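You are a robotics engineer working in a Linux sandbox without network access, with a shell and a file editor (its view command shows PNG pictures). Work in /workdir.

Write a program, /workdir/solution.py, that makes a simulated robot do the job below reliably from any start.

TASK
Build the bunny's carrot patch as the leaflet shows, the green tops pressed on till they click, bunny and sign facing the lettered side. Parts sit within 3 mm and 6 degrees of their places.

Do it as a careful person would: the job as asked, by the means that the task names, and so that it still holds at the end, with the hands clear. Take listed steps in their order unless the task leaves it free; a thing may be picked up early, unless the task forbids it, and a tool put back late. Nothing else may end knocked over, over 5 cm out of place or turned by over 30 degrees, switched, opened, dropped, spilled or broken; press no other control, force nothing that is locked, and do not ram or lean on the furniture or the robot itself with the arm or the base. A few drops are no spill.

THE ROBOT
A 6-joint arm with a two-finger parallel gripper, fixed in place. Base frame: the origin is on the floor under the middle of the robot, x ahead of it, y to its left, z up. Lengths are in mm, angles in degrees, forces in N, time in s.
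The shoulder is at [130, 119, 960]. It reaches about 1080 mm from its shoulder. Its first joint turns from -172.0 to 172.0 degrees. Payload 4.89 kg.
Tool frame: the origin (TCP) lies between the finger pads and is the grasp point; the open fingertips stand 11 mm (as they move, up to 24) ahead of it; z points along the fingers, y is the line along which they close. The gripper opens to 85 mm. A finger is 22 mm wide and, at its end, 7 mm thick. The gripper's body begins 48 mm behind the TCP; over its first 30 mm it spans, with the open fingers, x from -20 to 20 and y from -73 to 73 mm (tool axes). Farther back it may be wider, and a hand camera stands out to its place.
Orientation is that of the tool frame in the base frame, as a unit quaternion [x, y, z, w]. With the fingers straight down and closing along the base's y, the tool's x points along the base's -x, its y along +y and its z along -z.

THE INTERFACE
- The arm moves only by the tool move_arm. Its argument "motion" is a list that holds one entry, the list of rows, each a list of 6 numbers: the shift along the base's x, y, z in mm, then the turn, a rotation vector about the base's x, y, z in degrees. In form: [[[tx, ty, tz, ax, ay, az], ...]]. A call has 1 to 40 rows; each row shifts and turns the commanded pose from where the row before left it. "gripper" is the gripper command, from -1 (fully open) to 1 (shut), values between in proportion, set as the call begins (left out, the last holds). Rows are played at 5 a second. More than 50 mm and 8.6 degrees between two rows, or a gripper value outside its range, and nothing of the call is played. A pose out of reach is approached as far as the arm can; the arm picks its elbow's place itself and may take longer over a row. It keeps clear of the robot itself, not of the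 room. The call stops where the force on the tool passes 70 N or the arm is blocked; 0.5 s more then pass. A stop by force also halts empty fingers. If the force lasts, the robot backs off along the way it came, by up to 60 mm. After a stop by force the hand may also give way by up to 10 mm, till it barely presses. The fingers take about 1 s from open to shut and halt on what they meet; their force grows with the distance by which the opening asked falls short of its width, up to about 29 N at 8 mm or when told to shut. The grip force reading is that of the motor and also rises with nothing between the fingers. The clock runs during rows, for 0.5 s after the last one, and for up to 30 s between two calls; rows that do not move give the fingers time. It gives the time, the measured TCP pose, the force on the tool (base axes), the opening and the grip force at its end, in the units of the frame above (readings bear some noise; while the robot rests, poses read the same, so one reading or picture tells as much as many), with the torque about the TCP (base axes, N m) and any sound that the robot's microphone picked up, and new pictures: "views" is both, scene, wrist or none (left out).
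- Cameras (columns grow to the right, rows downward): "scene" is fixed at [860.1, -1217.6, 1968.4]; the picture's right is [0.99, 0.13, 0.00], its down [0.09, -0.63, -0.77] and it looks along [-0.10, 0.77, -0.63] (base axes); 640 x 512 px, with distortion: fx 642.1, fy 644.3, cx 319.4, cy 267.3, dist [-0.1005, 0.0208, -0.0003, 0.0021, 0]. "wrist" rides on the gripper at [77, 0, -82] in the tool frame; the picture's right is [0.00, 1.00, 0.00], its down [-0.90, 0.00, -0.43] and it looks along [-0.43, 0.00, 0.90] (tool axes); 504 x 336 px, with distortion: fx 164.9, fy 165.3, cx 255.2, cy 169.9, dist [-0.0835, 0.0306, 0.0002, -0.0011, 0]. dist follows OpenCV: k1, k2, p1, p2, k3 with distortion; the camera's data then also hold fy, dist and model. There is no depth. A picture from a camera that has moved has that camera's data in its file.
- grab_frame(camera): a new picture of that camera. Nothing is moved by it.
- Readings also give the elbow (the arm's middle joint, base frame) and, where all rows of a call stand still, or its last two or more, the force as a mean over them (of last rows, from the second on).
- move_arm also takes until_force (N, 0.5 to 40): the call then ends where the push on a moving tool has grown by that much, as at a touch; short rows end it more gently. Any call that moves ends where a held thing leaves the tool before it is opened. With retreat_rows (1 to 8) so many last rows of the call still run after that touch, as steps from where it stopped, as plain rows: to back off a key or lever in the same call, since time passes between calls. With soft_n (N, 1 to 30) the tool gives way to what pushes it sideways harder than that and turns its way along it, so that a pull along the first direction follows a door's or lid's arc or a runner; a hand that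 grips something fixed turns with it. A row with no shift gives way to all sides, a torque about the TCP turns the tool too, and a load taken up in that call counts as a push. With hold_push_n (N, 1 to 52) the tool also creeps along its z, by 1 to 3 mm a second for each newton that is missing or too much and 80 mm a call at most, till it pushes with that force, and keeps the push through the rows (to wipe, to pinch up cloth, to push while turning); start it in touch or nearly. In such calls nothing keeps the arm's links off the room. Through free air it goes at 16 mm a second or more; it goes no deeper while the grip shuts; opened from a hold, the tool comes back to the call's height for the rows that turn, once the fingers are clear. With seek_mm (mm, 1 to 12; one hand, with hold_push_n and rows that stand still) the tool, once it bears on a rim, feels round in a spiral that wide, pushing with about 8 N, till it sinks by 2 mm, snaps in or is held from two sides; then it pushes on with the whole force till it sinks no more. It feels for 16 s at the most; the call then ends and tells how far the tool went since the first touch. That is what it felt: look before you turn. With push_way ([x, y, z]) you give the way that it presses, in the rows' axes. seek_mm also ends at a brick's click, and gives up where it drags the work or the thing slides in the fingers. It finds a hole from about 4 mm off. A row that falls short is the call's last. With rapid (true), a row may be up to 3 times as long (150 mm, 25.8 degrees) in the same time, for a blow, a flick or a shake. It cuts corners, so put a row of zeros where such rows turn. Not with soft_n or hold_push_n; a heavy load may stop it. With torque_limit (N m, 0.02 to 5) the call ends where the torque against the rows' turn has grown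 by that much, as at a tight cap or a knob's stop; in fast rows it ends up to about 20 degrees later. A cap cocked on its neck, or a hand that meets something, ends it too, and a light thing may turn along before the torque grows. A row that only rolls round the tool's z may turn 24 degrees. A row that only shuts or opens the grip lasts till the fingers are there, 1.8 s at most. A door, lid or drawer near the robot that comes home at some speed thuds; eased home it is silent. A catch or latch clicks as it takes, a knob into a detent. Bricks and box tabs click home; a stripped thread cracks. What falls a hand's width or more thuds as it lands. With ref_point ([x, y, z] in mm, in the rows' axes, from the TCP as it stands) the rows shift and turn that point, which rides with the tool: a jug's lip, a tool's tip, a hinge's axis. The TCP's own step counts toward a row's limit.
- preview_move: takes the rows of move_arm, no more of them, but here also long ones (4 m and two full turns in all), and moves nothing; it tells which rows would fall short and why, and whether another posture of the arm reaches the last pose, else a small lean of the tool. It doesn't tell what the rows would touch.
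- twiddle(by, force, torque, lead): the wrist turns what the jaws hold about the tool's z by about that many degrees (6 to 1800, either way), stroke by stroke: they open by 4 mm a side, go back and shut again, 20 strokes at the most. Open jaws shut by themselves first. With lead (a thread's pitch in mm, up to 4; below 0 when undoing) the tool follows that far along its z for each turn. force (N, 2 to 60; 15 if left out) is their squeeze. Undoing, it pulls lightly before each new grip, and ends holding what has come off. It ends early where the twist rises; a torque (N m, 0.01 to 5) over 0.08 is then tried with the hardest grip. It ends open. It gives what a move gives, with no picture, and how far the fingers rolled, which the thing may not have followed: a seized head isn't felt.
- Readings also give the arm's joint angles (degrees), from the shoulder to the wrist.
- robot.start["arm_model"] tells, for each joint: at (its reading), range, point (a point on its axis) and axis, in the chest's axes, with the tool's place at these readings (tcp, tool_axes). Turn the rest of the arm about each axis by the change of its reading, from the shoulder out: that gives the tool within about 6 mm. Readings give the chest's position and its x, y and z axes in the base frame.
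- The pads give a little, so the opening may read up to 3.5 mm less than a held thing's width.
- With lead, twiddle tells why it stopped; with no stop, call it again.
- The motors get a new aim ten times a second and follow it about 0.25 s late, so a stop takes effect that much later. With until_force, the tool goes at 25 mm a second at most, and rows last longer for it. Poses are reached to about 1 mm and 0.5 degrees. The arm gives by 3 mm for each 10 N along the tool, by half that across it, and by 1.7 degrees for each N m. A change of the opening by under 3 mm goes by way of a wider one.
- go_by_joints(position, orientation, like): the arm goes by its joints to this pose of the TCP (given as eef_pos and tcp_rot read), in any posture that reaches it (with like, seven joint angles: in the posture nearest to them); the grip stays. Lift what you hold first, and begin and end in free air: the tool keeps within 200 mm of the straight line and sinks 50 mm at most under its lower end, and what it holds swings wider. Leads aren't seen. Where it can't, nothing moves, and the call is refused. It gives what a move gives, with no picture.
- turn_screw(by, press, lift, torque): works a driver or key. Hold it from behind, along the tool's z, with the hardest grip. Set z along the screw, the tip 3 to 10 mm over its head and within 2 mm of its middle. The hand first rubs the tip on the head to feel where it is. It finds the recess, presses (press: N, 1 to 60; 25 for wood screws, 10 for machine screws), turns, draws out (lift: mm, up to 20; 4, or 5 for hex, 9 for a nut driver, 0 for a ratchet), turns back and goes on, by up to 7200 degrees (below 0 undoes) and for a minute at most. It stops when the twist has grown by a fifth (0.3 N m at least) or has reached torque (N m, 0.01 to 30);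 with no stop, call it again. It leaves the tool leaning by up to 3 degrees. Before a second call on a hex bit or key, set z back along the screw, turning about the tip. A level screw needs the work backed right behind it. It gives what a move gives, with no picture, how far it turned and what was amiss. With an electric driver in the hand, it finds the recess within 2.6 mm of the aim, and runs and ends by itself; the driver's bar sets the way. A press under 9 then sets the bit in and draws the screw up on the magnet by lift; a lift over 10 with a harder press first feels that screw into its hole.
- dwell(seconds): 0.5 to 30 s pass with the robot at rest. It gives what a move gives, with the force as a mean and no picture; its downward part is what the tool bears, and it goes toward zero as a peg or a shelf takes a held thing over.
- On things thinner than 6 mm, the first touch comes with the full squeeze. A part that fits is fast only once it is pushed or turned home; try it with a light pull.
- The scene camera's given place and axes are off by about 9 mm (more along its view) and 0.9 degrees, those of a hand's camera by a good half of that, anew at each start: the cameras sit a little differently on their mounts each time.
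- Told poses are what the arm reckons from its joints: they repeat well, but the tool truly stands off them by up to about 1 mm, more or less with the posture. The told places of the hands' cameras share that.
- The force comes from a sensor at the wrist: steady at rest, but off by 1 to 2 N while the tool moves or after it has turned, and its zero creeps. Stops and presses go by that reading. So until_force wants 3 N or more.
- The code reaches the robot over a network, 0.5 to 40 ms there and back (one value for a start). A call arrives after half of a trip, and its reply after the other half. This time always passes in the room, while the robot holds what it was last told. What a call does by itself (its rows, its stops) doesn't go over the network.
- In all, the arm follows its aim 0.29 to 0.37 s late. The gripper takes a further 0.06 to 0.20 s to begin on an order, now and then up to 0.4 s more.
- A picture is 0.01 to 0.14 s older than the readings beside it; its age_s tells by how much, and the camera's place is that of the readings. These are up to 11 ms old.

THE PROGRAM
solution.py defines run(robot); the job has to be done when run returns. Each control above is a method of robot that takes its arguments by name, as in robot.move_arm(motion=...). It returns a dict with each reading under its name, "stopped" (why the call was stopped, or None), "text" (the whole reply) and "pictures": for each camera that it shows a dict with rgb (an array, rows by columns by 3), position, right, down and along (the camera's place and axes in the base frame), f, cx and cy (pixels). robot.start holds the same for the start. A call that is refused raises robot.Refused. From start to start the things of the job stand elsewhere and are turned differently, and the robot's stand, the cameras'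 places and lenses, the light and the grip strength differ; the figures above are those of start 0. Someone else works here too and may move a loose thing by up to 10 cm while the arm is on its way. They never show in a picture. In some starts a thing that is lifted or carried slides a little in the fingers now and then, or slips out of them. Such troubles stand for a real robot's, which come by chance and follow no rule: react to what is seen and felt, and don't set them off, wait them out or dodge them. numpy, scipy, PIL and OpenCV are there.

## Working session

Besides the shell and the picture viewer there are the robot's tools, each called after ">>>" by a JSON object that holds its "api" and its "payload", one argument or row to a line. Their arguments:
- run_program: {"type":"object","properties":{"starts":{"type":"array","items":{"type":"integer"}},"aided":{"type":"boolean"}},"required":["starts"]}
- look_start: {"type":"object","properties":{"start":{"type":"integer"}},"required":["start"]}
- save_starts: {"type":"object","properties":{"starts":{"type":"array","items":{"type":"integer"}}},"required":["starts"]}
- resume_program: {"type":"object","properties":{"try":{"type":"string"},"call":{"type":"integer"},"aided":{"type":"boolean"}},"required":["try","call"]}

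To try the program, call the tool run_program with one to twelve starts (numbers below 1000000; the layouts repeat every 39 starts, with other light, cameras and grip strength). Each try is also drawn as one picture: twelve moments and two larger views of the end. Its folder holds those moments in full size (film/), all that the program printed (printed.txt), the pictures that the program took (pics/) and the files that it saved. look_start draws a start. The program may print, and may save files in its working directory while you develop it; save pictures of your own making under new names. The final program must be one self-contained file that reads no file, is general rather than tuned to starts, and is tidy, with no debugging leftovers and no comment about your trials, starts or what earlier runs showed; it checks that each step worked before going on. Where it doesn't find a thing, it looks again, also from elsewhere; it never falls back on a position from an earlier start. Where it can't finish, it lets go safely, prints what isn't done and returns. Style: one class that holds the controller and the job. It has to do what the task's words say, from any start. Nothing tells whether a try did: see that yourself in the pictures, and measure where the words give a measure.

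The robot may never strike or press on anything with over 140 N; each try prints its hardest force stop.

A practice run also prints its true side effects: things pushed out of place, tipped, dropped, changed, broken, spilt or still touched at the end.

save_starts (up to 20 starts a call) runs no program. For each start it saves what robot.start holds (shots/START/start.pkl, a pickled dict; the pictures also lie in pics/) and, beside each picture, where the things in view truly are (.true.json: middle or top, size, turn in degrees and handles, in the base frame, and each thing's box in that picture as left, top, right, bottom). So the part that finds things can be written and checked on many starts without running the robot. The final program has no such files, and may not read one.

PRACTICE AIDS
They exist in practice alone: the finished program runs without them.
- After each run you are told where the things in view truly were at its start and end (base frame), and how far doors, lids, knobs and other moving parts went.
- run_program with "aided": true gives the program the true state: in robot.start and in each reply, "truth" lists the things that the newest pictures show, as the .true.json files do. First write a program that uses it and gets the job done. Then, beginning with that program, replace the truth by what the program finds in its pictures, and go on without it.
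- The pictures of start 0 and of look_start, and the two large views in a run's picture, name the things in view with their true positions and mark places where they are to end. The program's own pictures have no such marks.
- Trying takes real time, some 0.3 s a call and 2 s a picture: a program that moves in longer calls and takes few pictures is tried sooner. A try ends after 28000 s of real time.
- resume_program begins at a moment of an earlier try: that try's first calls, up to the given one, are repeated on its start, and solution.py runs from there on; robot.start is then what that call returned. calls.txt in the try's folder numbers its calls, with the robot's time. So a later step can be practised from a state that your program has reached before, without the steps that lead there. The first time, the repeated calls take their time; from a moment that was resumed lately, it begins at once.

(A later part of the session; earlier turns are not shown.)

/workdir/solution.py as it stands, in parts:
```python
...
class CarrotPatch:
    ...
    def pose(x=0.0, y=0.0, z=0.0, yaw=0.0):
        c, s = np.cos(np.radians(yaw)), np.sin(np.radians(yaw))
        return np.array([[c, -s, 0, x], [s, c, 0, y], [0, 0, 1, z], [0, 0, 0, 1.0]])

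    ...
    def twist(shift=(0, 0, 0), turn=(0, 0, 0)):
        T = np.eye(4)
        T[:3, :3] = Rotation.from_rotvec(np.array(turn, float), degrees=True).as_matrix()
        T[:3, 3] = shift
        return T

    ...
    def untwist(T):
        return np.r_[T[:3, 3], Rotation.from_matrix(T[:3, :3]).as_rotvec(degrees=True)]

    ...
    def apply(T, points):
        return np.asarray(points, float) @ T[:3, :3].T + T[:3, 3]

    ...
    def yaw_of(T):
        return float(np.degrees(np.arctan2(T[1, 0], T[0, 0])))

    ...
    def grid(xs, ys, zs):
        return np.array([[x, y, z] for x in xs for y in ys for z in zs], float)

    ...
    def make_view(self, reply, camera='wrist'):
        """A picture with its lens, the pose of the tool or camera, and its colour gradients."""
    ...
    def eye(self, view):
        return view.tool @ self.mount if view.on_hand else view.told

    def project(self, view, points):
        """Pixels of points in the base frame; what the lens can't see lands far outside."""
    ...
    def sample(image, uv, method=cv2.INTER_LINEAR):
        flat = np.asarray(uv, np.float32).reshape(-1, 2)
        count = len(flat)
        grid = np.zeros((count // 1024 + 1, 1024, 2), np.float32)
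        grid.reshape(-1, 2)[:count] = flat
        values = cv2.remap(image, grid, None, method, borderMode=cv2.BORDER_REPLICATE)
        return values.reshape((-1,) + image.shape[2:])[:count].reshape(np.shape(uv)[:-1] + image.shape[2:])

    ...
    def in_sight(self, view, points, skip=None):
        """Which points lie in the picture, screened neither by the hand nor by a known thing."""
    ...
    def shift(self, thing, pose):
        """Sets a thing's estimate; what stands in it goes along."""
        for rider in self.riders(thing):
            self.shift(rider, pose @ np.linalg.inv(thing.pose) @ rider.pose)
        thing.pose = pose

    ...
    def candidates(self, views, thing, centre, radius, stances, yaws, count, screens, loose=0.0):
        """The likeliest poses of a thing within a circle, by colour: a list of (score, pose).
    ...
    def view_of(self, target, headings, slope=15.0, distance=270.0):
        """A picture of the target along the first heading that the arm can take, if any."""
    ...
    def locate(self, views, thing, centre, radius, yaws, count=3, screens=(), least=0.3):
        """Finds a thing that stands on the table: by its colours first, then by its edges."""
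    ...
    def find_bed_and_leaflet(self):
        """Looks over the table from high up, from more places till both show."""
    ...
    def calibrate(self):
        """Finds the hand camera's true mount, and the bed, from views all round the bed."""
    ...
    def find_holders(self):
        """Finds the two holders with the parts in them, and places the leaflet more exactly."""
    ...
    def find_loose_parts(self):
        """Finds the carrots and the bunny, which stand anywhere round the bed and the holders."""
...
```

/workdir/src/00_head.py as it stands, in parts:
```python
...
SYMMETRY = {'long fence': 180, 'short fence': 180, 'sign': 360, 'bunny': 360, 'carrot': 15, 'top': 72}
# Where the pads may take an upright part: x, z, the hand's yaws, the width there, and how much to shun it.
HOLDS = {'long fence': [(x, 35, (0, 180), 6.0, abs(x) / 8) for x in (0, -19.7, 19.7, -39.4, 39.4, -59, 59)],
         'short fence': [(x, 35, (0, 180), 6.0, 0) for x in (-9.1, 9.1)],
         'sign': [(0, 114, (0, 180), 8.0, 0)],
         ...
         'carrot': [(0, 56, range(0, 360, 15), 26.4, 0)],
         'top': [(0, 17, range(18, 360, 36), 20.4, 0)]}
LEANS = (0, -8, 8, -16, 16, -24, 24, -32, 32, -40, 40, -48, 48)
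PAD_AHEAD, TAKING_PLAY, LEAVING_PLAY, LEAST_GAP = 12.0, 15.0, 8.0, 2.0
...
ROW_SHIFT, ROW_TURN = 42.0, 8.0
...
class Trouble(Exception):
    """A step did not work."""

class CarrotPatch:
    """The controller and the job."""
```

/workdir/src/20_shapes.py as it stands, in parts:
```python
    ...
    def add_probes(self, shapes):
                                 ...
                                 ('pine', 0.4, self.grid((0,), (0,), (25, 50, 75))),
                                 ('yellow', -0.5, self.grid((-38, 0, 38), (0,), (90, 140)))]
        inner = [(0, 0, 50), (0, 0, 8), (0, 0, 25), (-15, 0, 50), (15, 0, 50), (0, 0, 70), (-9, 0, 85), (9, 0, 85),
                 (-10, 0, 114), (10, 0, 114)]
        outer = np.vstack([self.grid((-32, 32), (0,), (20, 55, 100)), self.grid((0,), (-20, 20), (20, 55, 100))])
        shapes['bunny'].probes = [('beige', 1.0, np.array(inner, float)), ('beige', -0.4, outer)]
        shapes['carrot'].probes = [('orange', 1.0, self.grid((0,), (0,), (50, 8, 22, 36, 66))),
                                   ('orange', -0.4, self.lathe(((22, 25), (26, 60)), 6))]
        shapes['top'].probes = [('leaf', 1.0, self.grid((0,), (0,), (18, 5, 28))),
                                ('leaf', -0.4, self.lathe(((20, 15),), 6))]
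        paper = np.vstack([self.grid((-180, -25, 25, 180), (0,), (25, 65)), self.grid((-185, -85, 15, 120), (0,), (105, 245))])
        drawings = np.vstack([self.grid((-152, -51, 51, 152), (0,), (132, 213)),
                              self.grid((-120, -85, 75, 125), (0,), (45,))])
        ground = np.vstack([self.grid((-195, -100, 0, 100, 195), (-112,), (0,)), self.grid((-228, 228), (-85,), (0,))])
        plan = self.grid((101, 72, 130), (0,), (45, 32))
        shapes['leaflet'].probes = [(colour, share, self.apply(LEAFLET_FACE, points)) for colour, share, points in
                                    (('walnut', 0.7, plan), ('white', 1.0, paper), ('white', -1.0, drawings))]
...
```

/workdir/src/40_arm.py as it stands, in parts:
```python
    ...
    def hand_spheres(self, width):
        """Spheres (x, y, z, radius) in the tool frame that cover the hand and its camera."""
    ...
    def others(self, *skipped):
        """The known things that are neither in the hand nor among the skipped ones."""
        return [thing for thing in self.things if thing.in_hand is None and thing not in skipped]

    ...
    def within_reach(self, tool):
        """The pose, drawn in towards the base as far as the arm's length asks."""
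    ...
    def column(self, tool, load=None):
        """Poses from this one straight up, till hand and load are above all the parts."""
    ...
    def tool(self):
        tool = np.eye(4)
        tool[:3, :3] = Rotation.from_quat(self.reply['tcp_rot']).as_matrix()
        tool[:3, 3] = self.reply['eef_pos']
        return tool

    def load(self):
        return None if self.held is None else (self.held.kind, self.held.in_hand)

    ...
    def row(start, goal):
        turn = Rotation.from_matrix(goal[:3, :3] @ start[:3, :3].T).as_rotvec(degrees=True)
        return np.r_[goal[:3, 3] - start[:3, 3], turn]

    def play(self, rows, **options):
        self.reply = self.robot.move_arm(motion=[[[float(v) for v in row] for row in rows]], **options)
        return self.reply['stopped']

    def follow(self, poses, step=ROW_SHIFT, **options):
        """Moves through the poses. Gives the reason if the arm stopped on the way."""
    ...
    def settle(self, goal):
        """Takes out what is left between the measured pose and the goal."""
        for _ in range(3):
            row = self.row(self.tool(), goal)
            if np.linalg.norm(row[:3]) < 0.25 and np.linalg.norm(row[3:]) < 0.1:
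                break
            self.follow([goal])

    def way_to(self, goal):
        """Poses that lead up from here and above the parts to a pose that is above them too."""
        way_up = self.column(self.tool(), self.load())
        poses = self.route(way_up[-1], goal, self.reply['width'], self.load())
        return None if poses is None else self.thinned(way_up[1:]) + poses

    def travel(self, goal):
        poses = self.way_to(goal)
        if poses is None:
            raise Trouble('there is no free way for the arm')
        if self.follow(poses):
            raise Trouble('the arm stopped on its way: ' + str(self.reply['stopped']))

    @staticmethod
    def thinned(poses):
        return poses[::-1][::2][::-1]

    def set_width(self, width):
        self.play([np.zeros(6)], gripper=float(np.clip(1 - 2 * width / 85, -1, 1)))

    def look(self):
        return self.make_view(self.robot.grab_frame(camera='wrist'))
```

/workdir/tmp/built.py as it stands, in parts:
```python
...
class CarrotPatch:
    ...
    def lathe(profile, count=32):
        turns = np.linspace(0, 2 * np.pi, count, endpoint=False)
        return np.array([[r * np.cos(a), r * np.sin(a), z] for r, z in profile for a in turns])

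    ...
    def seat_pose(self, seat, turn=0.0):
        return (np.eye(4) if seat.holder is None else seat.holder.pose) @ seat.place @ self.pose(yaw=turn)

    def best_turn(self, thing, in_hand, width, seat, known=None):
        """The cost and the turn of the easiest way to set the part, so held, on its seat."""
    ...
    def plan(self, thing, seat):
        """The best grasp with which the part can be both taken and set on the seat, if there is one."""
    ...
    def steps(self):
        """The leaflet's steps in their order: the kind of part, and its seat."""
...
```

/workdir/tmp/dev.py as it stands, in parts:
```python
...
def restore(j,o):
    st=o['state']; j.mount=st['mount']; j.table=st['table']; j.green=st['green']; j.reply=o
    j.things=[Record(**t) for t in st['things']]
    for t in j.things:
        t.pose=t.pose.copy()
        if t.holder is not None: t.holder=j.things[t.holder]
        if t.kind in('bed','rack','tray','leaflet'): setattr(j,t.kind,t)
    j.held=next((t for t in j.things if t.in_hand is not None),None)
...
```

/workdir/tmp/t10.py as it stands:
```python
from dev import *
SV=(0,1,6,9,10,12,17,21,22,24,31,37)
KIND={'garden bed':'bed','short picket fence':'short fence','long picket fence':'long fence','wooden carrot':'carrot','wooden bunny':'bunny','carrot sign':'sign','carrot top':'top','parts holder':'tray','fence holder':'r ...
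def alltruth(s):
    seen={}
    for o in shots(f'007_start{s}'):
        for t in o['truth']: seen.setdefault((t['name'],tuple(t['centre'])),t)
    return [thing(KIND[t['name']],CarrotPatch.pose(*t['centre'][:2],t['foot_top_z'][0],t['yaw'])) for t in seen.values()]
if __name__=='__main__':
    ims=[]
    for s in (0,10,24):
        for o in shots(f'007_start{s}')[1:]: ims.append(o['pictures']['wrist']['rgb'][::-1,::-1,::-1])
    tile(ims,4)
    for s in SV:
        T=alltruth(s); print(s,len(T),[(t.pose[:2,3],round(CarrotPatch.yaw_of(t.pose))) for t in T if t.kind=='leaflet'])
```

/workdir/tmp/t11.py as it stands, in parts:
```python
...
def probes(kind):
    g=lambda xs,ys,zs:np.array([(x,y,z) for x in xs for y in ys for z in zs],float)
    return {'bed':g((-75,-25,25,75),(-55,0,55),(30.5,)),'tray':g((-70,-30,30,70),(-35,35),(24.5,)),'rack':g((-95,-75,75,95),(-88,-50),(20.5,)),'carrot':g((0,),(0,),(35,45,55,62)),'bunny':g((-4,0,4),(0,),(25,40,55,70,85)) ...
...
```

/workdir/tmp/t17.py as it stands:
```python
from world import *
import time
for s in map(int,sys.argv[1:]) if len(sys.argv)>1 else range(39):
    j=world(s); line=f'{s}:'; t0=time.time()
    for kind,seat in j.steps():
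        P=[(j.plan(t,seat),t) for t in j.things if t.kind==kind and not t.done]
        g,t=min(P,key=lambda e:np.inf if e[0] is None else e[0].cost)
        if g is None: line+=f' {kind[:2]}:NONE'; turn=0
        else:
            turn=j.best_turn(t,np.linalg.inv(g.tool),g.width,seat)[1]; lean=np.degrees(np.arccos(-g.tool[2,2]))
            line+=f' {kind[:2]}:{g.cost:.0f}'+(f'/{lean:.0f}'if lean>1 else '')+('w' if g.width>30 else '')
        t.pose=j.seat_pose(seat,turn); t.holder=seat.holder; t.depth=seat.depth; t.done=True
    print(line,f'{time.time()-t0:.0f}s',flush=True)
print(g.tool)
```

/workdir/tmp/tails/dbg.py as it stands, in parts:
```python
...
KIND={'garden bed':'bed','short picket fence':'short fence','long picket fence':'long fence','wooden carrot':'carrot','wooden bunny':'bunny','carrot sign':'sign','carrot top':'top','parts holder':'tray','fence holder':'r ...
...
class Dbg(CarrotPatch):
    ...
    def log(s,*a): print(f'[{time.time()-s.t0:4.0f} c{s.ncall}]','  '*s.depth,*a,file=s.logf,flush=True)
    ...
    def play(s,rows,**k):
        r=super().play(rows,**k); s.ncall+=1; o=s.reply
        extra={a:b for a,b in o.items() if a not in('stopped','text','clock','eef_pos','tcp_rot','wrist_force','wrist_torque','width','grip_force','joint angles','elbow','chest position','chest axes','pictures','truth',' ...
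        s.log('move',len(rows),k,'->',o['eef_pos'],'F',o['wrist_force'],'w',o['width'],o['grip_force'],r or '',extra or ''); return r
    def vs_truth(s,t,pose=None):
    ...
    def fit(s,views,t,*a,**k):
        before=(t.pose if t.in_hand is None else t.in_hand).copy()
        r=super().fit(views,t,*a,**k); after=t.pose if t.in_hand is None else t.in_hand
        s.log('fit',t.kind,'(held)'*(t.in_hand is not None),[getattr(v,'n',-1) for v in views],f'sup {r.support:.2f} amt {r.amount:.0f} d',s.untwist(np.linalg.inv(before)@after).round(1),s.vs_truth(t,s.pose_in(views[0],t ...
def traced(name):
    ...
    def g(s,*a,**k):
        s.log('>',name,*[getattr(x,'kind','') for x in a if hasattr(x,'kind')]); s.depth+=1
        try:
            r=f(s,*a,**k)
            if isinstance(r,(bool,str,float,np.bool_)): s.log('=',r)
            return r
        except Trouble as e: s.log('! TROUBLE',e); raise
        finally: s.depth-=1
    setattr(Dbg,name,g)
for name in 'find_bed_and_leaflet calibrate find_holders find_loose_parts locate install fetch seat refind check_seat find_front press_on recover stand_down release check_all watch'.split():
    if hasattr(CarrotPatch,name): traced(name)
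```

```bash
cd /workdir; python3 - <<'EOF'
p='src/00_head.py'; s=open(p).read()
s=s.replace("""HOLDS = {'long fence': [(x, 35, (0, 180), 6.0, abs(x) / 8) for x in (0, -19.7, 19.7, -39.4, 39.4, -59, 59)],
""","""HOLDS = {'long fence': [(0, 35, (0, 180), 6.0, 0)] + [(x, 48, (0, 180), 6.0, 5 + abs(x) / 5) for x in (-25, 25, -69, 69)],
""").replace("'top': [(0, 17, range","'top': [(0, 21, range")
s=s.replace('''class CarrotPatch:
''','''class Missing(Trouble):
    """A thing is not where it was."""

    def __init__(self, thing):
        super().__init__(f'the {thing.kind} is not where it was')
        self.thing = thing


class CarrotPatch:
''')
open(p,'w').write(s)
p='src/40_arm.py'; s=open(p).read()
s=s.replace('''    def travel(self, goal):
        poses = self.way_to(goal)
        if poses is None:
            raise Trouble('there is no free way for the arm')
        if self.follow(poses):
            raise Trouble('the arm stopped on its way: ' + str(self.reply['stopped']))
''','''    def go(self, poses, step=ROW_SHIFT, **options):
        if self.follow(poses, step, **options):
            raise Trouble('the arm stopped on its way: ' + str(self.reply['stopped']))

    def travel(self, goal):
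        poses = self.way_to(goal)
        if poses is None:
            raise Trouble('there is no free way for the arm')
        self.go(poses)
''')
open(p,'w').write(s)
EOF
cat > src/70_track.py <<'EOF'

    # ------------------------------------------------------------------ keeping track of things

    def base_of(self, thing):
        return thing if thing.holder is None else self.base_of(thing.holder)

    def track(self, views, thing):
        """Brings the estimates of a thing, and of what it stands in, up to date."""
        base = self.base_of(thing)
        turn = {'carrot': 0, 'bunny': 5}.get(base.kind, 1)
        checks = [(base, (3, 3, 0.4, 0, 0, turn))]
        if thing is not base:
            checks.append((thing, (1, 1, 0.3, 1.5, 0.5, 0 if thing.kind == 'carrot' else 1)))
        for checked, spread in checks:
            before = checked.pose
            if self.fit(views, checked, spread).support < 0.35:
                self.shift(checked, before)
                raise Missing(checked)

    def track_held(self, view, spread=(2, 0.5, 1, 0.5, 2, 0.5)):
        """Measures how the part sits in the fingers; the spread is along the tool's axes."""
        thing = self.held
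        pivot = np.linalg.inv(thing.in_hand) @ self.pose(z=PAD_AHEAD)
        return self.fit([view], thing, spread, pivot)

    def front_shown(self, views, thing):
        """From -1 to 1: whether the pictures show the sign's writing or the bunny's belly on its -y side."""
        votes, amount = 0.0, 0.3
        for view in views:
            sight = self.apply(np.linalg.inv(thing.pose), self.eye(view)[:3, 3]) - (0, 0, 80)
            distance = np.linalg.norm(sight)
            if abs(sight[1]) < 0.3 * distance or distance > 480:
                continue
            y = (np.sign(sight[1]) * self.shapes[thing.kind].high[1],)
            if thing.kind == 'bunny':
                mark, tint = self.grid((-4, 4), y, (42, 48, 54)), np.array([-0.6, 1.0, 2.8])
                ground = np.vstack([self.grid((-6, 6), y, (20, 72)), self.grid((-18, 18), y, (50,))])
            else:
                mark, tint = self.grid(range(-15, 16, 6), y, (109, 112, 118, 121)), np.array([0.9, -2.0, -2.4])
                ground = self.grid((-26, 26), y, (108, 115, 122))
            mark, ground = self.apply(thing.pose, mark), self.apply(thing.pose, ground)
            if self.in_sight(view, np.vstack([mark, ground]), [thing]).all():
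                hues = self.hues(view)
                step = self.sample(hues, self.project(view, mark)).mean(0) - \
                    self.sample(hues, self.project(view, ground)).mean(0)
                weight = abs(sight[1]) / distance * (300 / distance) ** 2
                votes -= np.sign(sight[1]) * weight * np.clip(3 * (step @ tint - 0.5), -1, 1)
                amount += weight
        return votes / amount

    def find_front(self, thing):
        """Looks at the part from both sides and turns its estimate so that -y is its front."""
        middle, views = self.apply(thing.pose, (0, 0, 80)), []
        for side, slope in ((90, 45), (-90, 45), (90, 30), (-90, 30)):
            view = self.view_of(middle, self.yaw_of(thing.pose) + side + np.array([0, 25, -25, 45, -45]), slope, 230)
            if view is not None:
                views.append(view)
                self.track([view], thing)
            vote = self.front_shown(views, thing)
            if abs(vote) > 0.5:
                break
        if abs(vote) < 0.2:
            raise Trouble(f'the front of the {thing.kind} can not be told')
        if vote < 0:
            thing.pose = thing.pose @ self.pose(yaw=180)
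EOF
cat > src/80_job.py <<'EOF'

    # ------------------------------------------------------------------ taking and setting parts

    def way_down(self, goal, rise):
        """Poses that lead straight down from here to so far above the goal."""
        here, last = self.tool()[2, 3], self.within_reach(self.pose(z=rise) @ goal)
        return [step for step in self.thinned(self.column(goal, self.load()))[::-1]
                if last[2, 3] + 5 < step[2, 3] < here - 5] + [last]

    def take(self, thing, grasp):
        """Grips the part and lifts it above the others."""
        self.travel(self.column(thing.pose @ grasp.tool)[-1])
        self.set_width(grasp.width + TAKING_PLAY)
        views = [self.look()]
        self.track(views, thing)
        goal = thing.pose @ grasp.tool
        top = self.apply(thing.pose, self.shapes[thing.kind].edges[:, :3])[:, 2].max()
        rise = top + 8 - self.apply(goal, self.hand_spheres(grasp.width)[:, :3])[:, 2].min()
        self.go(self.way_down(goal, rise))
        views.append(self.look())
        self.track(views[1:], thing)
        goal = thing.pose @ grasp.tool
        self.go(self.way_down(goal, rise)[-1:])
        self.go(self.way_down(goal, 0), 5, until_force=6)
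        self.settle(goal)
        self.set_width(0)
        if abs(self.reply['width'] - grasp.width) > 3:
            raise Trouble(f'the fingers did not close on the {thing.kind}')
        in_hand = np.linalg.inv(self.tool()) @ thing.pose
        in_hand = np.linalg.inv(grasp.tool) @ self.pose(*self.apply(grasp.tool, (in_hand[:3, 3] - np.linalg.inv(grasp.tool)[:3, 3]) * (1, 0, 1)) - grasp.tool[:3, 3])
        self.held, thing.in_hand, thing.holder, thing.width = thing, in_hand, None, self.reply['width']
        self.go([self.pose(z=thing.depth + 4) @ self.tool()], 4, until_force=15)

    def aim(self, seat, turn, rise=0.0):
        """The tool pose that has the held part so far above its seat."""
        return self.pose(z=rise) @ self.seat_pose(seat, turn) @ np.linalg.inv(self.held.in_hand)

    def height_over(self, seat):
        return (self.tool() @ self.held.in_hand)[2, 3] - self.seat_pose(seat)[2, 3]

    def sight(self, seat):
        view = self.look()
        if seat.holder is not None:
            self.track([view], seat.holder)
        self.track_held(view)

    def set_down(self, seat):
        """Carries the held part to its seat and lowers it till it stands there."""
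        thing = self.held
        cost, turn = self.best_turn(thing, thing.in_hand, thing.width, seat)
        self.travel(self.column(self.aim(seat, turn), self.load())[-1])
        self.sight(seat)
        self.go(self.way_down(self.aim(seat, turn), seat.depth + 8))
        for offset in ((0, 0), (0, 0), (1, 0), (-1, 0), (0, 1), (0, -1)):
            self.sight(seat)
            beside = self.pose(*offset)
            self.settle(beside @ self.aim(seat, turn, seat.depth + 3))
            if not self.follow([beside @ self.aim(seat, turn, seat.depth - 5)], 1, until_force=4):
                self.sight(seat)
                if seat.depth > 12:
                    self.follow([self.aim(seat, turn, 5)], 3, until_force=5)
                self.follow([self.aim(seat, turn, -12)], 1, until_force=30 if thing.kind == 'top' else 4)
                self.sight(seat)
                break
            self.go([self.aim(seat, turn, seat.depth + 4)])
        self.release(seat)

    def release(self, seat):
        thing = self.held
        thing.pose, thing.holder, thing.depth = self.tool() @ thing.in_hand, seat.holder, seat.depth
        self.held = thing.in_hand = None
        self.set_width(thing.width + LEAVING_PLAY)
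        way_up = self.column(self.tool())
        self.go(way_up[1:6], 10)
        self.track([self.look()], thing)

    def install(self, kind, seat):
        plans = [(self.plan(thing, seat), thing) for thing in self.things if thing.kind == kind and not thing.done]
        grasp, thing = min(plans, key=lambda entry: np.inf if entry[0] is None else entry[0].cost)
        if grasp is None:
            raise Trouble('no grasp')
        if SYMMETRY[kind] == 360:
            self.find_front(thing)
            grasp = self.plan(thing, seat)
        self.take(thing, grasp)
        self.set_down(seat)
        thing.done = True

    def build(self):
        self.find_bed_and_leaflet()
        self.calibrate()
        self.find_holders()
        self.find_loose_parts()
        for kind, seat in self.steps():
            self.install(kind, seat)
EOF
python3 - <<'EOF'
p='/workdir/tmp/tails/dbg.py'; s=open(p).read()
s=s.replace("'find_bed_and_leaflet calibrate find_holders find_loose_parts locate install fetch seat refind check_seat find_front press_on recover stand_down release check_all watch'","'find_bed_and_leaflet calibrate find_holders find_loose_parts locate install take set_down refind check_seat find_front front_shown press_on recover stand_down release check_all watch height_over'")
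s=s.replace("*[getattr(x,'kind','') for x in a if hasattr(x,'kind')]","*[getattr(x,'kind',x) for x in a if hasattr(x,'kind') or isinstance(x,str)]")
s=s.replace("""        r=super().play(rows,**k); s.ncall+=1; o=s.reply
""","""        t0=s.tool(); r=super().play(rows,**k); s.ncall+=1; o=s.reply
        g=t0.copy()
        for w in rows: g[:3,3]+=w[:3]; g[:3,:3]=s.twist(turn=w[3:])[:3,:3]@g[:3,:3]
        err=s.row(g,s.tool())
""").replace("s.log('move',len(rows),k,'->',o['eef_pos'],'F',o['wrist_force'],","s.log('move',len(rows),k or '','->',o['eef_pos'],'err',err.round(1),'F',o['wrist_force'],'T',o['wrist_torque'],")
s=s.replace("d',s.untwist(np.linalg.inv(before)@after).round(1),","d',s.untwist(np.linalg.inv(before)@after).round(1),'e',r.error.round(1),")
open(p,'w').write(s)
EOF
cat > tmp/tails/full.py <<'EOF'
def run(robot):
    j=Dbg(robot)
    try: j.build()
    except Exception: j.log(traceback.format_exc()); print('EXC',traceback.format_exc()[-200:])
    j.look()
EOF
cat > tmp/mk.sh <<'EOF'
#!/bin/bash
# usage: mk.sh [tail]  -> builds solution.py (tail = dbg.py + tails/<tail>.py); without: the final program
cd /workdir; cat src/*.py > solution.py
if [ -n "$1" ]; then cat tmp/tails/dbg.py tmp/tails/$1.py >> solution.py; else cat tmp/tails/final.py >> solution.py; fi
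python3 -m py_compile solution.py && wc -l solution.py
EOF
tmp/mk.sh full; cd tmp; python3 t17.py 19 2>&1 | head -3
cat > t19.py <<'EOF'
from dev import *
from t10 import KIND
for run in ('008_start10','008_start24','008_start37'):
    j,S=load(run); restore(j,S[-1]); V=[j.make_view(o) for o in S[:-1]]
    for t in j.things: t.depth=0
    for kind in ('rack','tray','bunny','carrot'):
        t=[t for t in j.things if t.kind==kind][0]; p=t.pose
        scr=[] if kind in('rack','tray') else j.others(t)
        yaws=range(0,360,12) if kind in('rack','tray') else (0,) if kind=='carrot' else range(0,180,20)
        views=V[:9] if kind in('rack','tray') else V
        c=j.candidates(views,t,(450,0),750,[j.pose(z=j.table)],yaws,4,scr)
        ok=j.locate(views,t,(450,0),750,yaws,4,scr)
        print(run,kind,ok,j.untwist(np.linalg.inv(p)@t.pose).round(1),[(round(a,2),int(np.linalg.norm(b[:2,3]-p[:2,3]))) for a,b in c])
    print([(t.kind,round(j.front_shown(V,t),2)) for t in j.things if t.kind in('bunny','sign')])
EOF
python3 t19.py | sed 's/np.float64//g'
```

```text
1349 solution.py
19: lo:4 sh:4 sh:4 si:0 bu:0 ca:0 ca:8/24 ca:3/8 to:5 to:11/8 to:11/8 lo:36/16 22s
[[ -0.96   0.     0.28 -72.31]
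 [  0.     1.     0.     0.  ]
008_start10 rack True [ 0.1 -0.2  0.   0.   0.  -0.1] [((0.67), 1), ((0.65), 4), ((0.55), 16), ((0.54), 19)]
008_start10 tray True [ 0. -0.  0.  0.  0. -0.] [((0.76), 4), ((0.5), 556), ((0.49), 9), ((0.48), 1)]
008_start10 bunny True [-0.1  0.1  0.   0.   0.  -0. ] [((0.87), 9), ((0.85), 9), ((0.85), 11), ((0.74), 669)]
008_start10 carrot True [ 0. -0.  0.  0.  0.  0.] [((0.92), 2), ((0.77), 11), ((0.51), 88), ((0.42), 20)]
[('sign', (0.81)), ('bunny', (0.48))]
008_start24 rack True [  0.1  -0.    0.    0.    0.  180. ] [((0.65), 3), ((0.63), 4), ((0.52), 16), ((0.51), 19)]
008_start24 tray True [-0. -0.  0.  0.  0. -0.] [((0.69), 4), ((0.51), 25), ((0.49), 6), ((0.47), 605)]
008_start24 bunny True [-0.  0.  0.  0.  0.  0.] [((0.87), 6), ((0.81), 8), ((0.78), 819), ((0.76), 819)]
008_start24 carrot True [0. 0. 0. 0. 0. 0.] [((0.92), 1), ((0.85), 6), ((0.36), 515)]
[('sign', (0.78)), ('bunny', (0.83))]
008_start37 rack True [-0.  0.  0.  0.  0.  0.] [((0.68), 1), ((0.65), 2), ((0.52), 9), ((0.51), 11)]
008_start37 tray True [-0.  0.  0.  0.  0.  0.] [((0.73), 5), ((0.49), 594), ((0.49), 28), ((0.48), 594)]
008_start37 bunny False [0. 0. 0. 0. 0. 0.] [((0.73), 1153), ((0.72), 1146), ((0.68), 1324), ((0.68), 1151)]
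008_start37 carrot True [-0. -0.  0.  0.  0.  0.] [((0.92), 1), ((0.66), 65), ((0.44), 65)]
[('sign', (0.69)), ('bunny', (-0.77))]
```

```bash
cd /workdir; python3 - <<'EOF'
p='src/20_shapes.py'; s=open(p).read()
s=s.replace("""        shapes['top'].probes = [""","""        for kind in ('bunny', 'carrot'):
            shapes[kind].probes.append(('table', 0.5, self.lathe(((30, 0), (55, 0)), 6)))
        shapes['top'].probes = [""")
open(p,'w').write(s)
EOF
tmp/mk.sh full; cd tmp; python3 t19.py | sed 's/np.float64//g' | grep -E 'bunny |carrot'
```

```text
1351 solution.py
008_start10 bunny True [-0.1  0.1  0.   0.   0.   0. ] [((0.86), 6), ((0.85), 8), ((0.84), 12), ((0.54), 675)]
008_start10 carrot True [-0. -0.  0.  0.  0.  0.] [((0.9), 3), ((0.71), 11), ((0.61), 21), ((0.59), 88)]
008_start24 bunny True [-0.  0.  0.  0.  0.  0.] [((0.87), 5), ((0.82), 8), ((0.73), 10), ((0.71), 13)]
008_start24 carrot True [-0.  0.  0.  0.  0.  0.] [((0.91), 2), ((0.72), 11), ((0.37), 28)]
008_start37 bunny False [0. 0. 0. 0. 0. 0.] [((0.62), 422), ((0.59), 376), ((0.58), 366), ((0.57), 339)]
008_start37 carrot True [0.1 0.  0.  0.  0.  0. ] [((0.89), 3), ((0.87), 2), ((0.69), 66), ((0.52), 67)]
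```

>>> {"api": "run_program", "payload": {
  "starts": [19],
  "aided": true
}}

```text
start 19: the program ran to its end; ended at 459 s after 309 calls; force stops 0; side effects: none; picture: runs/009_start19/film.png
truly, at the start (base frame, mm): garden bed middle [511.0, -340.0, 783.0], turned 75.0 degrees; short picket fence middle [327.0, -70.0, 772.0], turned -81.0 degrees; short picket fence middle [376.0, -63.0, 772.0], turned -81.0 degrees; long picket fence middle [425.0, -55.0, 772.0], turned -81.0 degrees; long picket fence middle [475.0, -48.0, 772.0], turned -81.0 degrees; wooden carrot middle [384.0, -770.0, 781.0], turned -7.0 degrees; wooden carrot middle [596.0, -585.0, 781.0], turned 164.0 degrees; wooden carrot middle [499.0, -762.0, 781.0], turned -135.0 degrees; wooden bunny middle [308.0, -368.0, 805.0], turned 150.0 degrees; carrot sign middle [477.0, -560.0, 811.0], turned -86.0 degrees; carrot top middle [336.0, -554.0, 787.0], turned -86.0 degrees; carrot top middle [341.0, -616.0, 787.0], turned -86.0 degrees; carrot top middle [345.0, -678.0, 787.0], turned -86.0 degrees; leaflet middle [733.0, -354.0, 873.0], turned -91.0 degrees; fence holder middle [401.0, -59.0, 750.0], turned -81.0 degrees; parts holder middle [410.0, -610.0, 756.0], turned -86.0 degrees
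truly, at the end (base frame, mm): garden bed middle [511.0, -341.0, 783.0], turned 75.0 degrees; short picket fence middle [484.0, -438.0, 796.0], turned 165.0 degrees; short picket fence middle [537.0, -245.0, 796.0], turned -15.0 degrees; long picket fence middle [447.0, -324.0, 796.0], turned 75.0 degrees; long picket fence middle [475.0, -48.0, 772.0], turned -81.0 degrees; wooden carrot middle [547.0, -300.0, 789.0], turned -156.0 degrees; wooden carrot middle [491.0, -397.0, 781.0], turned 56.0 degrees; wooden carrot middle [534.0, -347.0, 789.0], turned -135.0 degrees; wooden bunny middle [497.0, -295.0, 813.0], turned 75.0 degrees; carrot sign middle [474.0, -375.0, 813.0], turned 75.0 degrees; carrot top middle [336.0, -554.0, 787.0], turned -86.0 degrees; carrot top middle [341.0, -616.0, 787.0], turned -86.0 degrees; carrot top middle [345.0, -678.0, 787.0], turned -86.0 degrees; leaflet middle [733.0, -354.0, 873.0], turned -91.0 degrees; fence holder middle [401.0, -59.0, 750.0], turned -81.0 degrees; parts holder middle [410.0, -610.0, 756.0], turned -86.0 degrees
EXC lease
    self.track([self.look()], thing)
    ~~~~~~~~~~^^^^^^^^^^^^^^^^^^^^^^
  File "solution.py", line 1157, in track
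    raise Missing(checked)
<run_path>.Missing: the carrot is not where it was
```

```bash
cd /workdir/runs/009_start19; n=$(grep -n '> install' log.txt | head -1 | cut -d: -f1); tail -n +$n log.txt | head -48 | cut -c1-230
```

```text
[  69 c27]  > install long fence
[  70 c27]    > take long fence
[  76 c28]      move 20  -> [426.8, -56.4, 921.2] err [ 0.4 -0.4 -0.2  0.1 -0.4  0.2] F [4.8, 3.4, -3.1] T [-0.53, 0.57, 0.0] w 85.0 0.1  
[  78 c29]      move 1 {'gripper': 0.5058823529411764} -> [426.8, -56.3, 921.2] err [0.  0.1 0.  0.  0.  0. ] F [4.6, 3.7, -2.6] T [-0.58, 0.56, 0.0] w 21.3 0.1  
[  79 c30]      shot 13
[  79 c30]      fit rack  [13] sup 0.77 amt 110 d [ 0.5 -0.5 -0.4  0.   0.   0.2] e [0.1 0.2 0.3 0.  0.  0.1] vs truth [ 0.3 -1.2 -1.1] yaw -0.4 tilt 0.0/0
[  79 c30]      fit long fence  [13] sup 0.86 amt 172 d [ 0.2 -0.1  0.  -0.  -0.1 -0.1] e [0.3 0.5 0.3 0.7 0.4 0.1] vs truth [ 0.9 -1.7 -0.9] yaw -0.5 tilt 0.1/0
[  81 c31]      move 4  -> [425.8, -56.7, 829.7] err [-0.1 -0.   0.4  0.1  0.3  0. ] F [5.0, 3.1, -2.2] T [-0.49, 0.64, 0.01] w 21.3 0.0  
[  81 c32]      shot 14
[  81 c32]      fit rack  [14] sup 0.71 amt 124 d [ 0.1 -0.   0.1  0.   0.   0. ] e [0.1 0.2 0.2 0.  0.  0.1] vs truth [ 0.2 -1.3 -1. ] yaw -0.4 tilt 0.0/0
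[  81 c32]      fit long fence  [14] sup 0.81 amt 253 d [ 0.2  0.  -0.   0.  -0.2 -0. ] e [0.3 0.4 0.2 0.5 0.2 0.1] vs truth [ 1.  -1.9 -0.9] yaw -0.5 tilt 0.3/0
[  82 c33]      move 2  -> [425.6, -56.6, 828.8] err [-0.3  0.2 -0.5 -0.1 -0.1  0. ] F [5.0, 3.2, -2.3] T [-0.51, 0.62, 0.01] w 21.3 0.1  
[  84 c34]      move 10 {'until_force': 6} -> [426.3, -57.1, 792.7] err [ 0.4 -0.3  0.7 -0.1 -0.1  0. ] F [-0.3, -0.2, -0.3] T [0.03, -0.06, 0.0] w 21.3 0.0  
[  85 c35]      move 2  -> [426.3, -57.1, 791.9] err [ 0.4 -0.3 -0.1 -0.1 -0.1  0. ] F [-0.1, 0.5, -0.4] T [-0.08, -0.02, 0.01] w 21.3 0.0  
[  86 c36]      move 2  -> [425.5, -56.8, 791.7] err [-0.4  0.  -0.3  0.1  0.4 -0.1] F [0.2, 0.3, -0.1] T [-0.04, 0.02, 0.0] w 21.3 0.0  
[  87 c37]      move 2  -> [425.8, -55.6, 791.8] err [-0.1  1.2 -0.2  0.3 -0.4 -0.1] F [-0.2, 0.1, -0.7] T [-0.01, -0.04, 0.01] w 21.3 0.1  
[  89 c38]      move 1 {'gripper': 1.0} -> [425.8, -55.6, 791.7] err [ 0.   0.  -0.1  0.1  0.1  0.1] F [-0.8, 0.5, -1.0] T [-0.06, -0.12, 0.0] w 5.9 33.0  
[  92 c39]      move 6 {'until_force': 15} -> [426.2, -55.7, 809.6] err [ 0.4 -0.1 -0.1 -0.1 -0.1 -0.1] F [-0.1, -0.7, -0.7] T [0.08, 0.01, -0.01] w 5.9 32.5  
[  92 c39]    > set_down
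[ 106 c40]      move 28  -> [447.5, -325.4, 946.2] err [-0.3 -0.4  0.2 -0.  -0.2  0. ] F [-8.1, -7.0, 5.6] T [1.1, -0.98, 0.01] w 5.9 33.4  
[ 107 c41]      shot 15
[ 107 c41]      fit bed  [15] sup 0.84 amt 328 d [-0.1 -0.2  0.1  0.   0.  -0.1] e [0.1 0.1 0.2 0.  0.  0.1] vs truth [ 1.  -1.1 -0.6] yaw -0.4 tilt 0.0/0
[ 107 c41]      fit long fence (held) [15] sup 0.66 amt 247 d [-1.3 -1.2  1.   0.   0.2 -0.1] e [0.1 0.1 0.2 0.3 0.2 0.1] vs truth [ 0.7 -0.9 -0.3] yaw -0.4 tilt 0.2/0
[ 110 c42]      move 3  -> [446.8, -323.8, 879.1] err [-0.2 -0.2  0.1 -0.2 -0.1 -0.1] F [-9.4, -7.8, 4.8] T [1.22, -1.14, 0.02] w 5.9 32.5  
[ 111 c43]      shot 16
[ 111 c43]      fit bed  [16] sup 0.80 amt 534 d [0.1 0.1 0.4 0.  0.  0. ] e [0.1 0.1 0.1 0.  0.  0. ] vs truth [ 0.9 -1.  -0.2] yaw -0.4 tilt 0.0/0
[ 111 c43]      fit long fence (held) [16] sup 0.67 amt 242 d [-0.  -0.  -0.2  0.   0.1 -0.1] e [0.1 0.1 0.2 0.4 0.2 0.1] vs truth [ 0.4 -1.1 -0.4] yaw -0.5 tilt 0.3/0
[ 113 c44]      move 2  -> [447.0, -323.6, 874.5] err [ 0.1 -0.1 -0.1  0.2 -0.3 -0.2] F [-8.8, -7.2, 5.0] T [1.13, -1.06, 0.01] w 5.9 33.2  
[ 114 c45]      move 2  -> [447.1, -323.6, 874.4] err [ 0.2 -0.1 -0.2 -0.   0.4  0.2] F [-9.0, -7.3, 5.2] T [1.14, -1.13, 0.0] w 5.9 32.8  
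[ 116 c46]      move 2  -> [447.0, -323.4, 875.4] err [ 0.1  0.1  0.8 -0.2 -0.  -0.2] F [-9.3, -6.9, 5.4] T [1.08, -1.13, 0.01] w 5.9 32.8  
[ 120 c47]      move 10 {'until_force': 4} -> [447.0, -323.5, 866.3] err [ 0.1 -0.  -0.3  0.2 -0.3  0.2] F [1.2, 0.2, 0.0] T [-0.07, 0.07, -0.04] w 5.9 32.7  
[ 121 c48]      shot 17
[ 121 c48]      fit bed  [17] sup 0.77 amt 592 d [-0.2  0.3 -0.2  0.   0.  -0. ] e [0.  0.1 0.1 0.  0.  0. ] vs truth [ 0.6 -1.1 -0.4] yaw -0.4 tilt 0.0/0
[ 121 c48]      fit long fence (held) [17] sup 0.65 amt 240 d [ 0.4  0.2 -1.2  0.  -0.4  0.1] e [0.2 0.1 0.3 0.3 0.4 0.1] vs truth [ 0.2 -1.4  2.3] yaw -0.0 tilt 0.8/0
[ 128 c49]      move 16 {'until_force': 5} -> [446.9, -323.1, 821.5] err [ 0.1  0.6 -0.2  0.1 -0.   0.4] F [-0.1, -0.8, -1.2] T [0.11, -0.08, -0.02] w 5.9 33.0  
[ 130 c50]      move 18 {'until_force': 4} -> [447.0, -323.2, 819.2] err [ 0.2  0.5 14.5  0.3 -0.   0. ] F [0.0, -0.1, 0.3] T [0.01, 0.0, -0.02] w 5.9 32.6 stopped in row 5: the force on the tool changed by as much as was asked; t
[ 131 c51]      shot 18
[ 132 c51]      fit bed  [18] sup 0.80 amt 570 d [ 0.1 -0.1  0.2  0.   0.  -0. ] e [0.  0.  0.1 0.  0.  0. ] vs truth [ 0.7 -1.1 -0.3] yaw -0.4 tilt 0.0/0
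[ 132 c51]      fit long fence (held) [18] sup 0.78 amt 236 d [ 0.2  0.  -0.7  0.1 -0.2  0. ] e [0.1 0.1 0.2 0.3 0.2 0. ] vs truth [ 0.4 -1.1  1.7] yaw -0.3 tilt 0.6/0
[ 132 c51]      > release
[ 133 c52]        move 1 {'gripper': 0.6729411764705882} -> [446.9, -323.3, 819.3] err [-0.1 -0.1  0.1 -0.5  0.2  0. ] F [0.2, 0.4, 0.1] T [-0.09, 0.03, -0.01] w 14.0 0.0  
[ 134 c53]        move 7  -> [446.4, -322.8, 861.4] err [-0.5  0.5  0.1  0.   0.   0. ] F [-0.3, -0.1, 0.3] T [0.01, -0.05, -0.04] w 14.0 0.1  
[ 135 c54]        shot 19
[ 135 c54]        fit bed  [19] sup 0.75 amt 658 d [ 0.1  0.1 -0.2  0.   0.   0.1] e [0.  0.1 0.1 0.  0.  0. ] vs truth [ 0.7 -0.9 -0.4] yaw -0.4 tilt 0.0/0
[ 135 c54]        fit long fence  [19] sup 0.77 amt 244 d [-1.3  0.3 -0.  -0.3 -0.2 -0.1] e [0.3 0.4 0.2 0.5 0.4 0.1] vs truth [ 0.4 -1.1  1.3] yaw -0.4 tilt 0.8/0
[ 135 c54]  > install short fence
[ 135 c54]    > take short fence
[ 139 c55]      move 26  -> [325.8, -62.8, 921.1] err [ 0.1 -0.3 -0.3 -0.5  0.1  0.2] F [9.5, 6.9, -4.6] T [-1.13, 1.17, -0.04] w 14.0 0.0  
```

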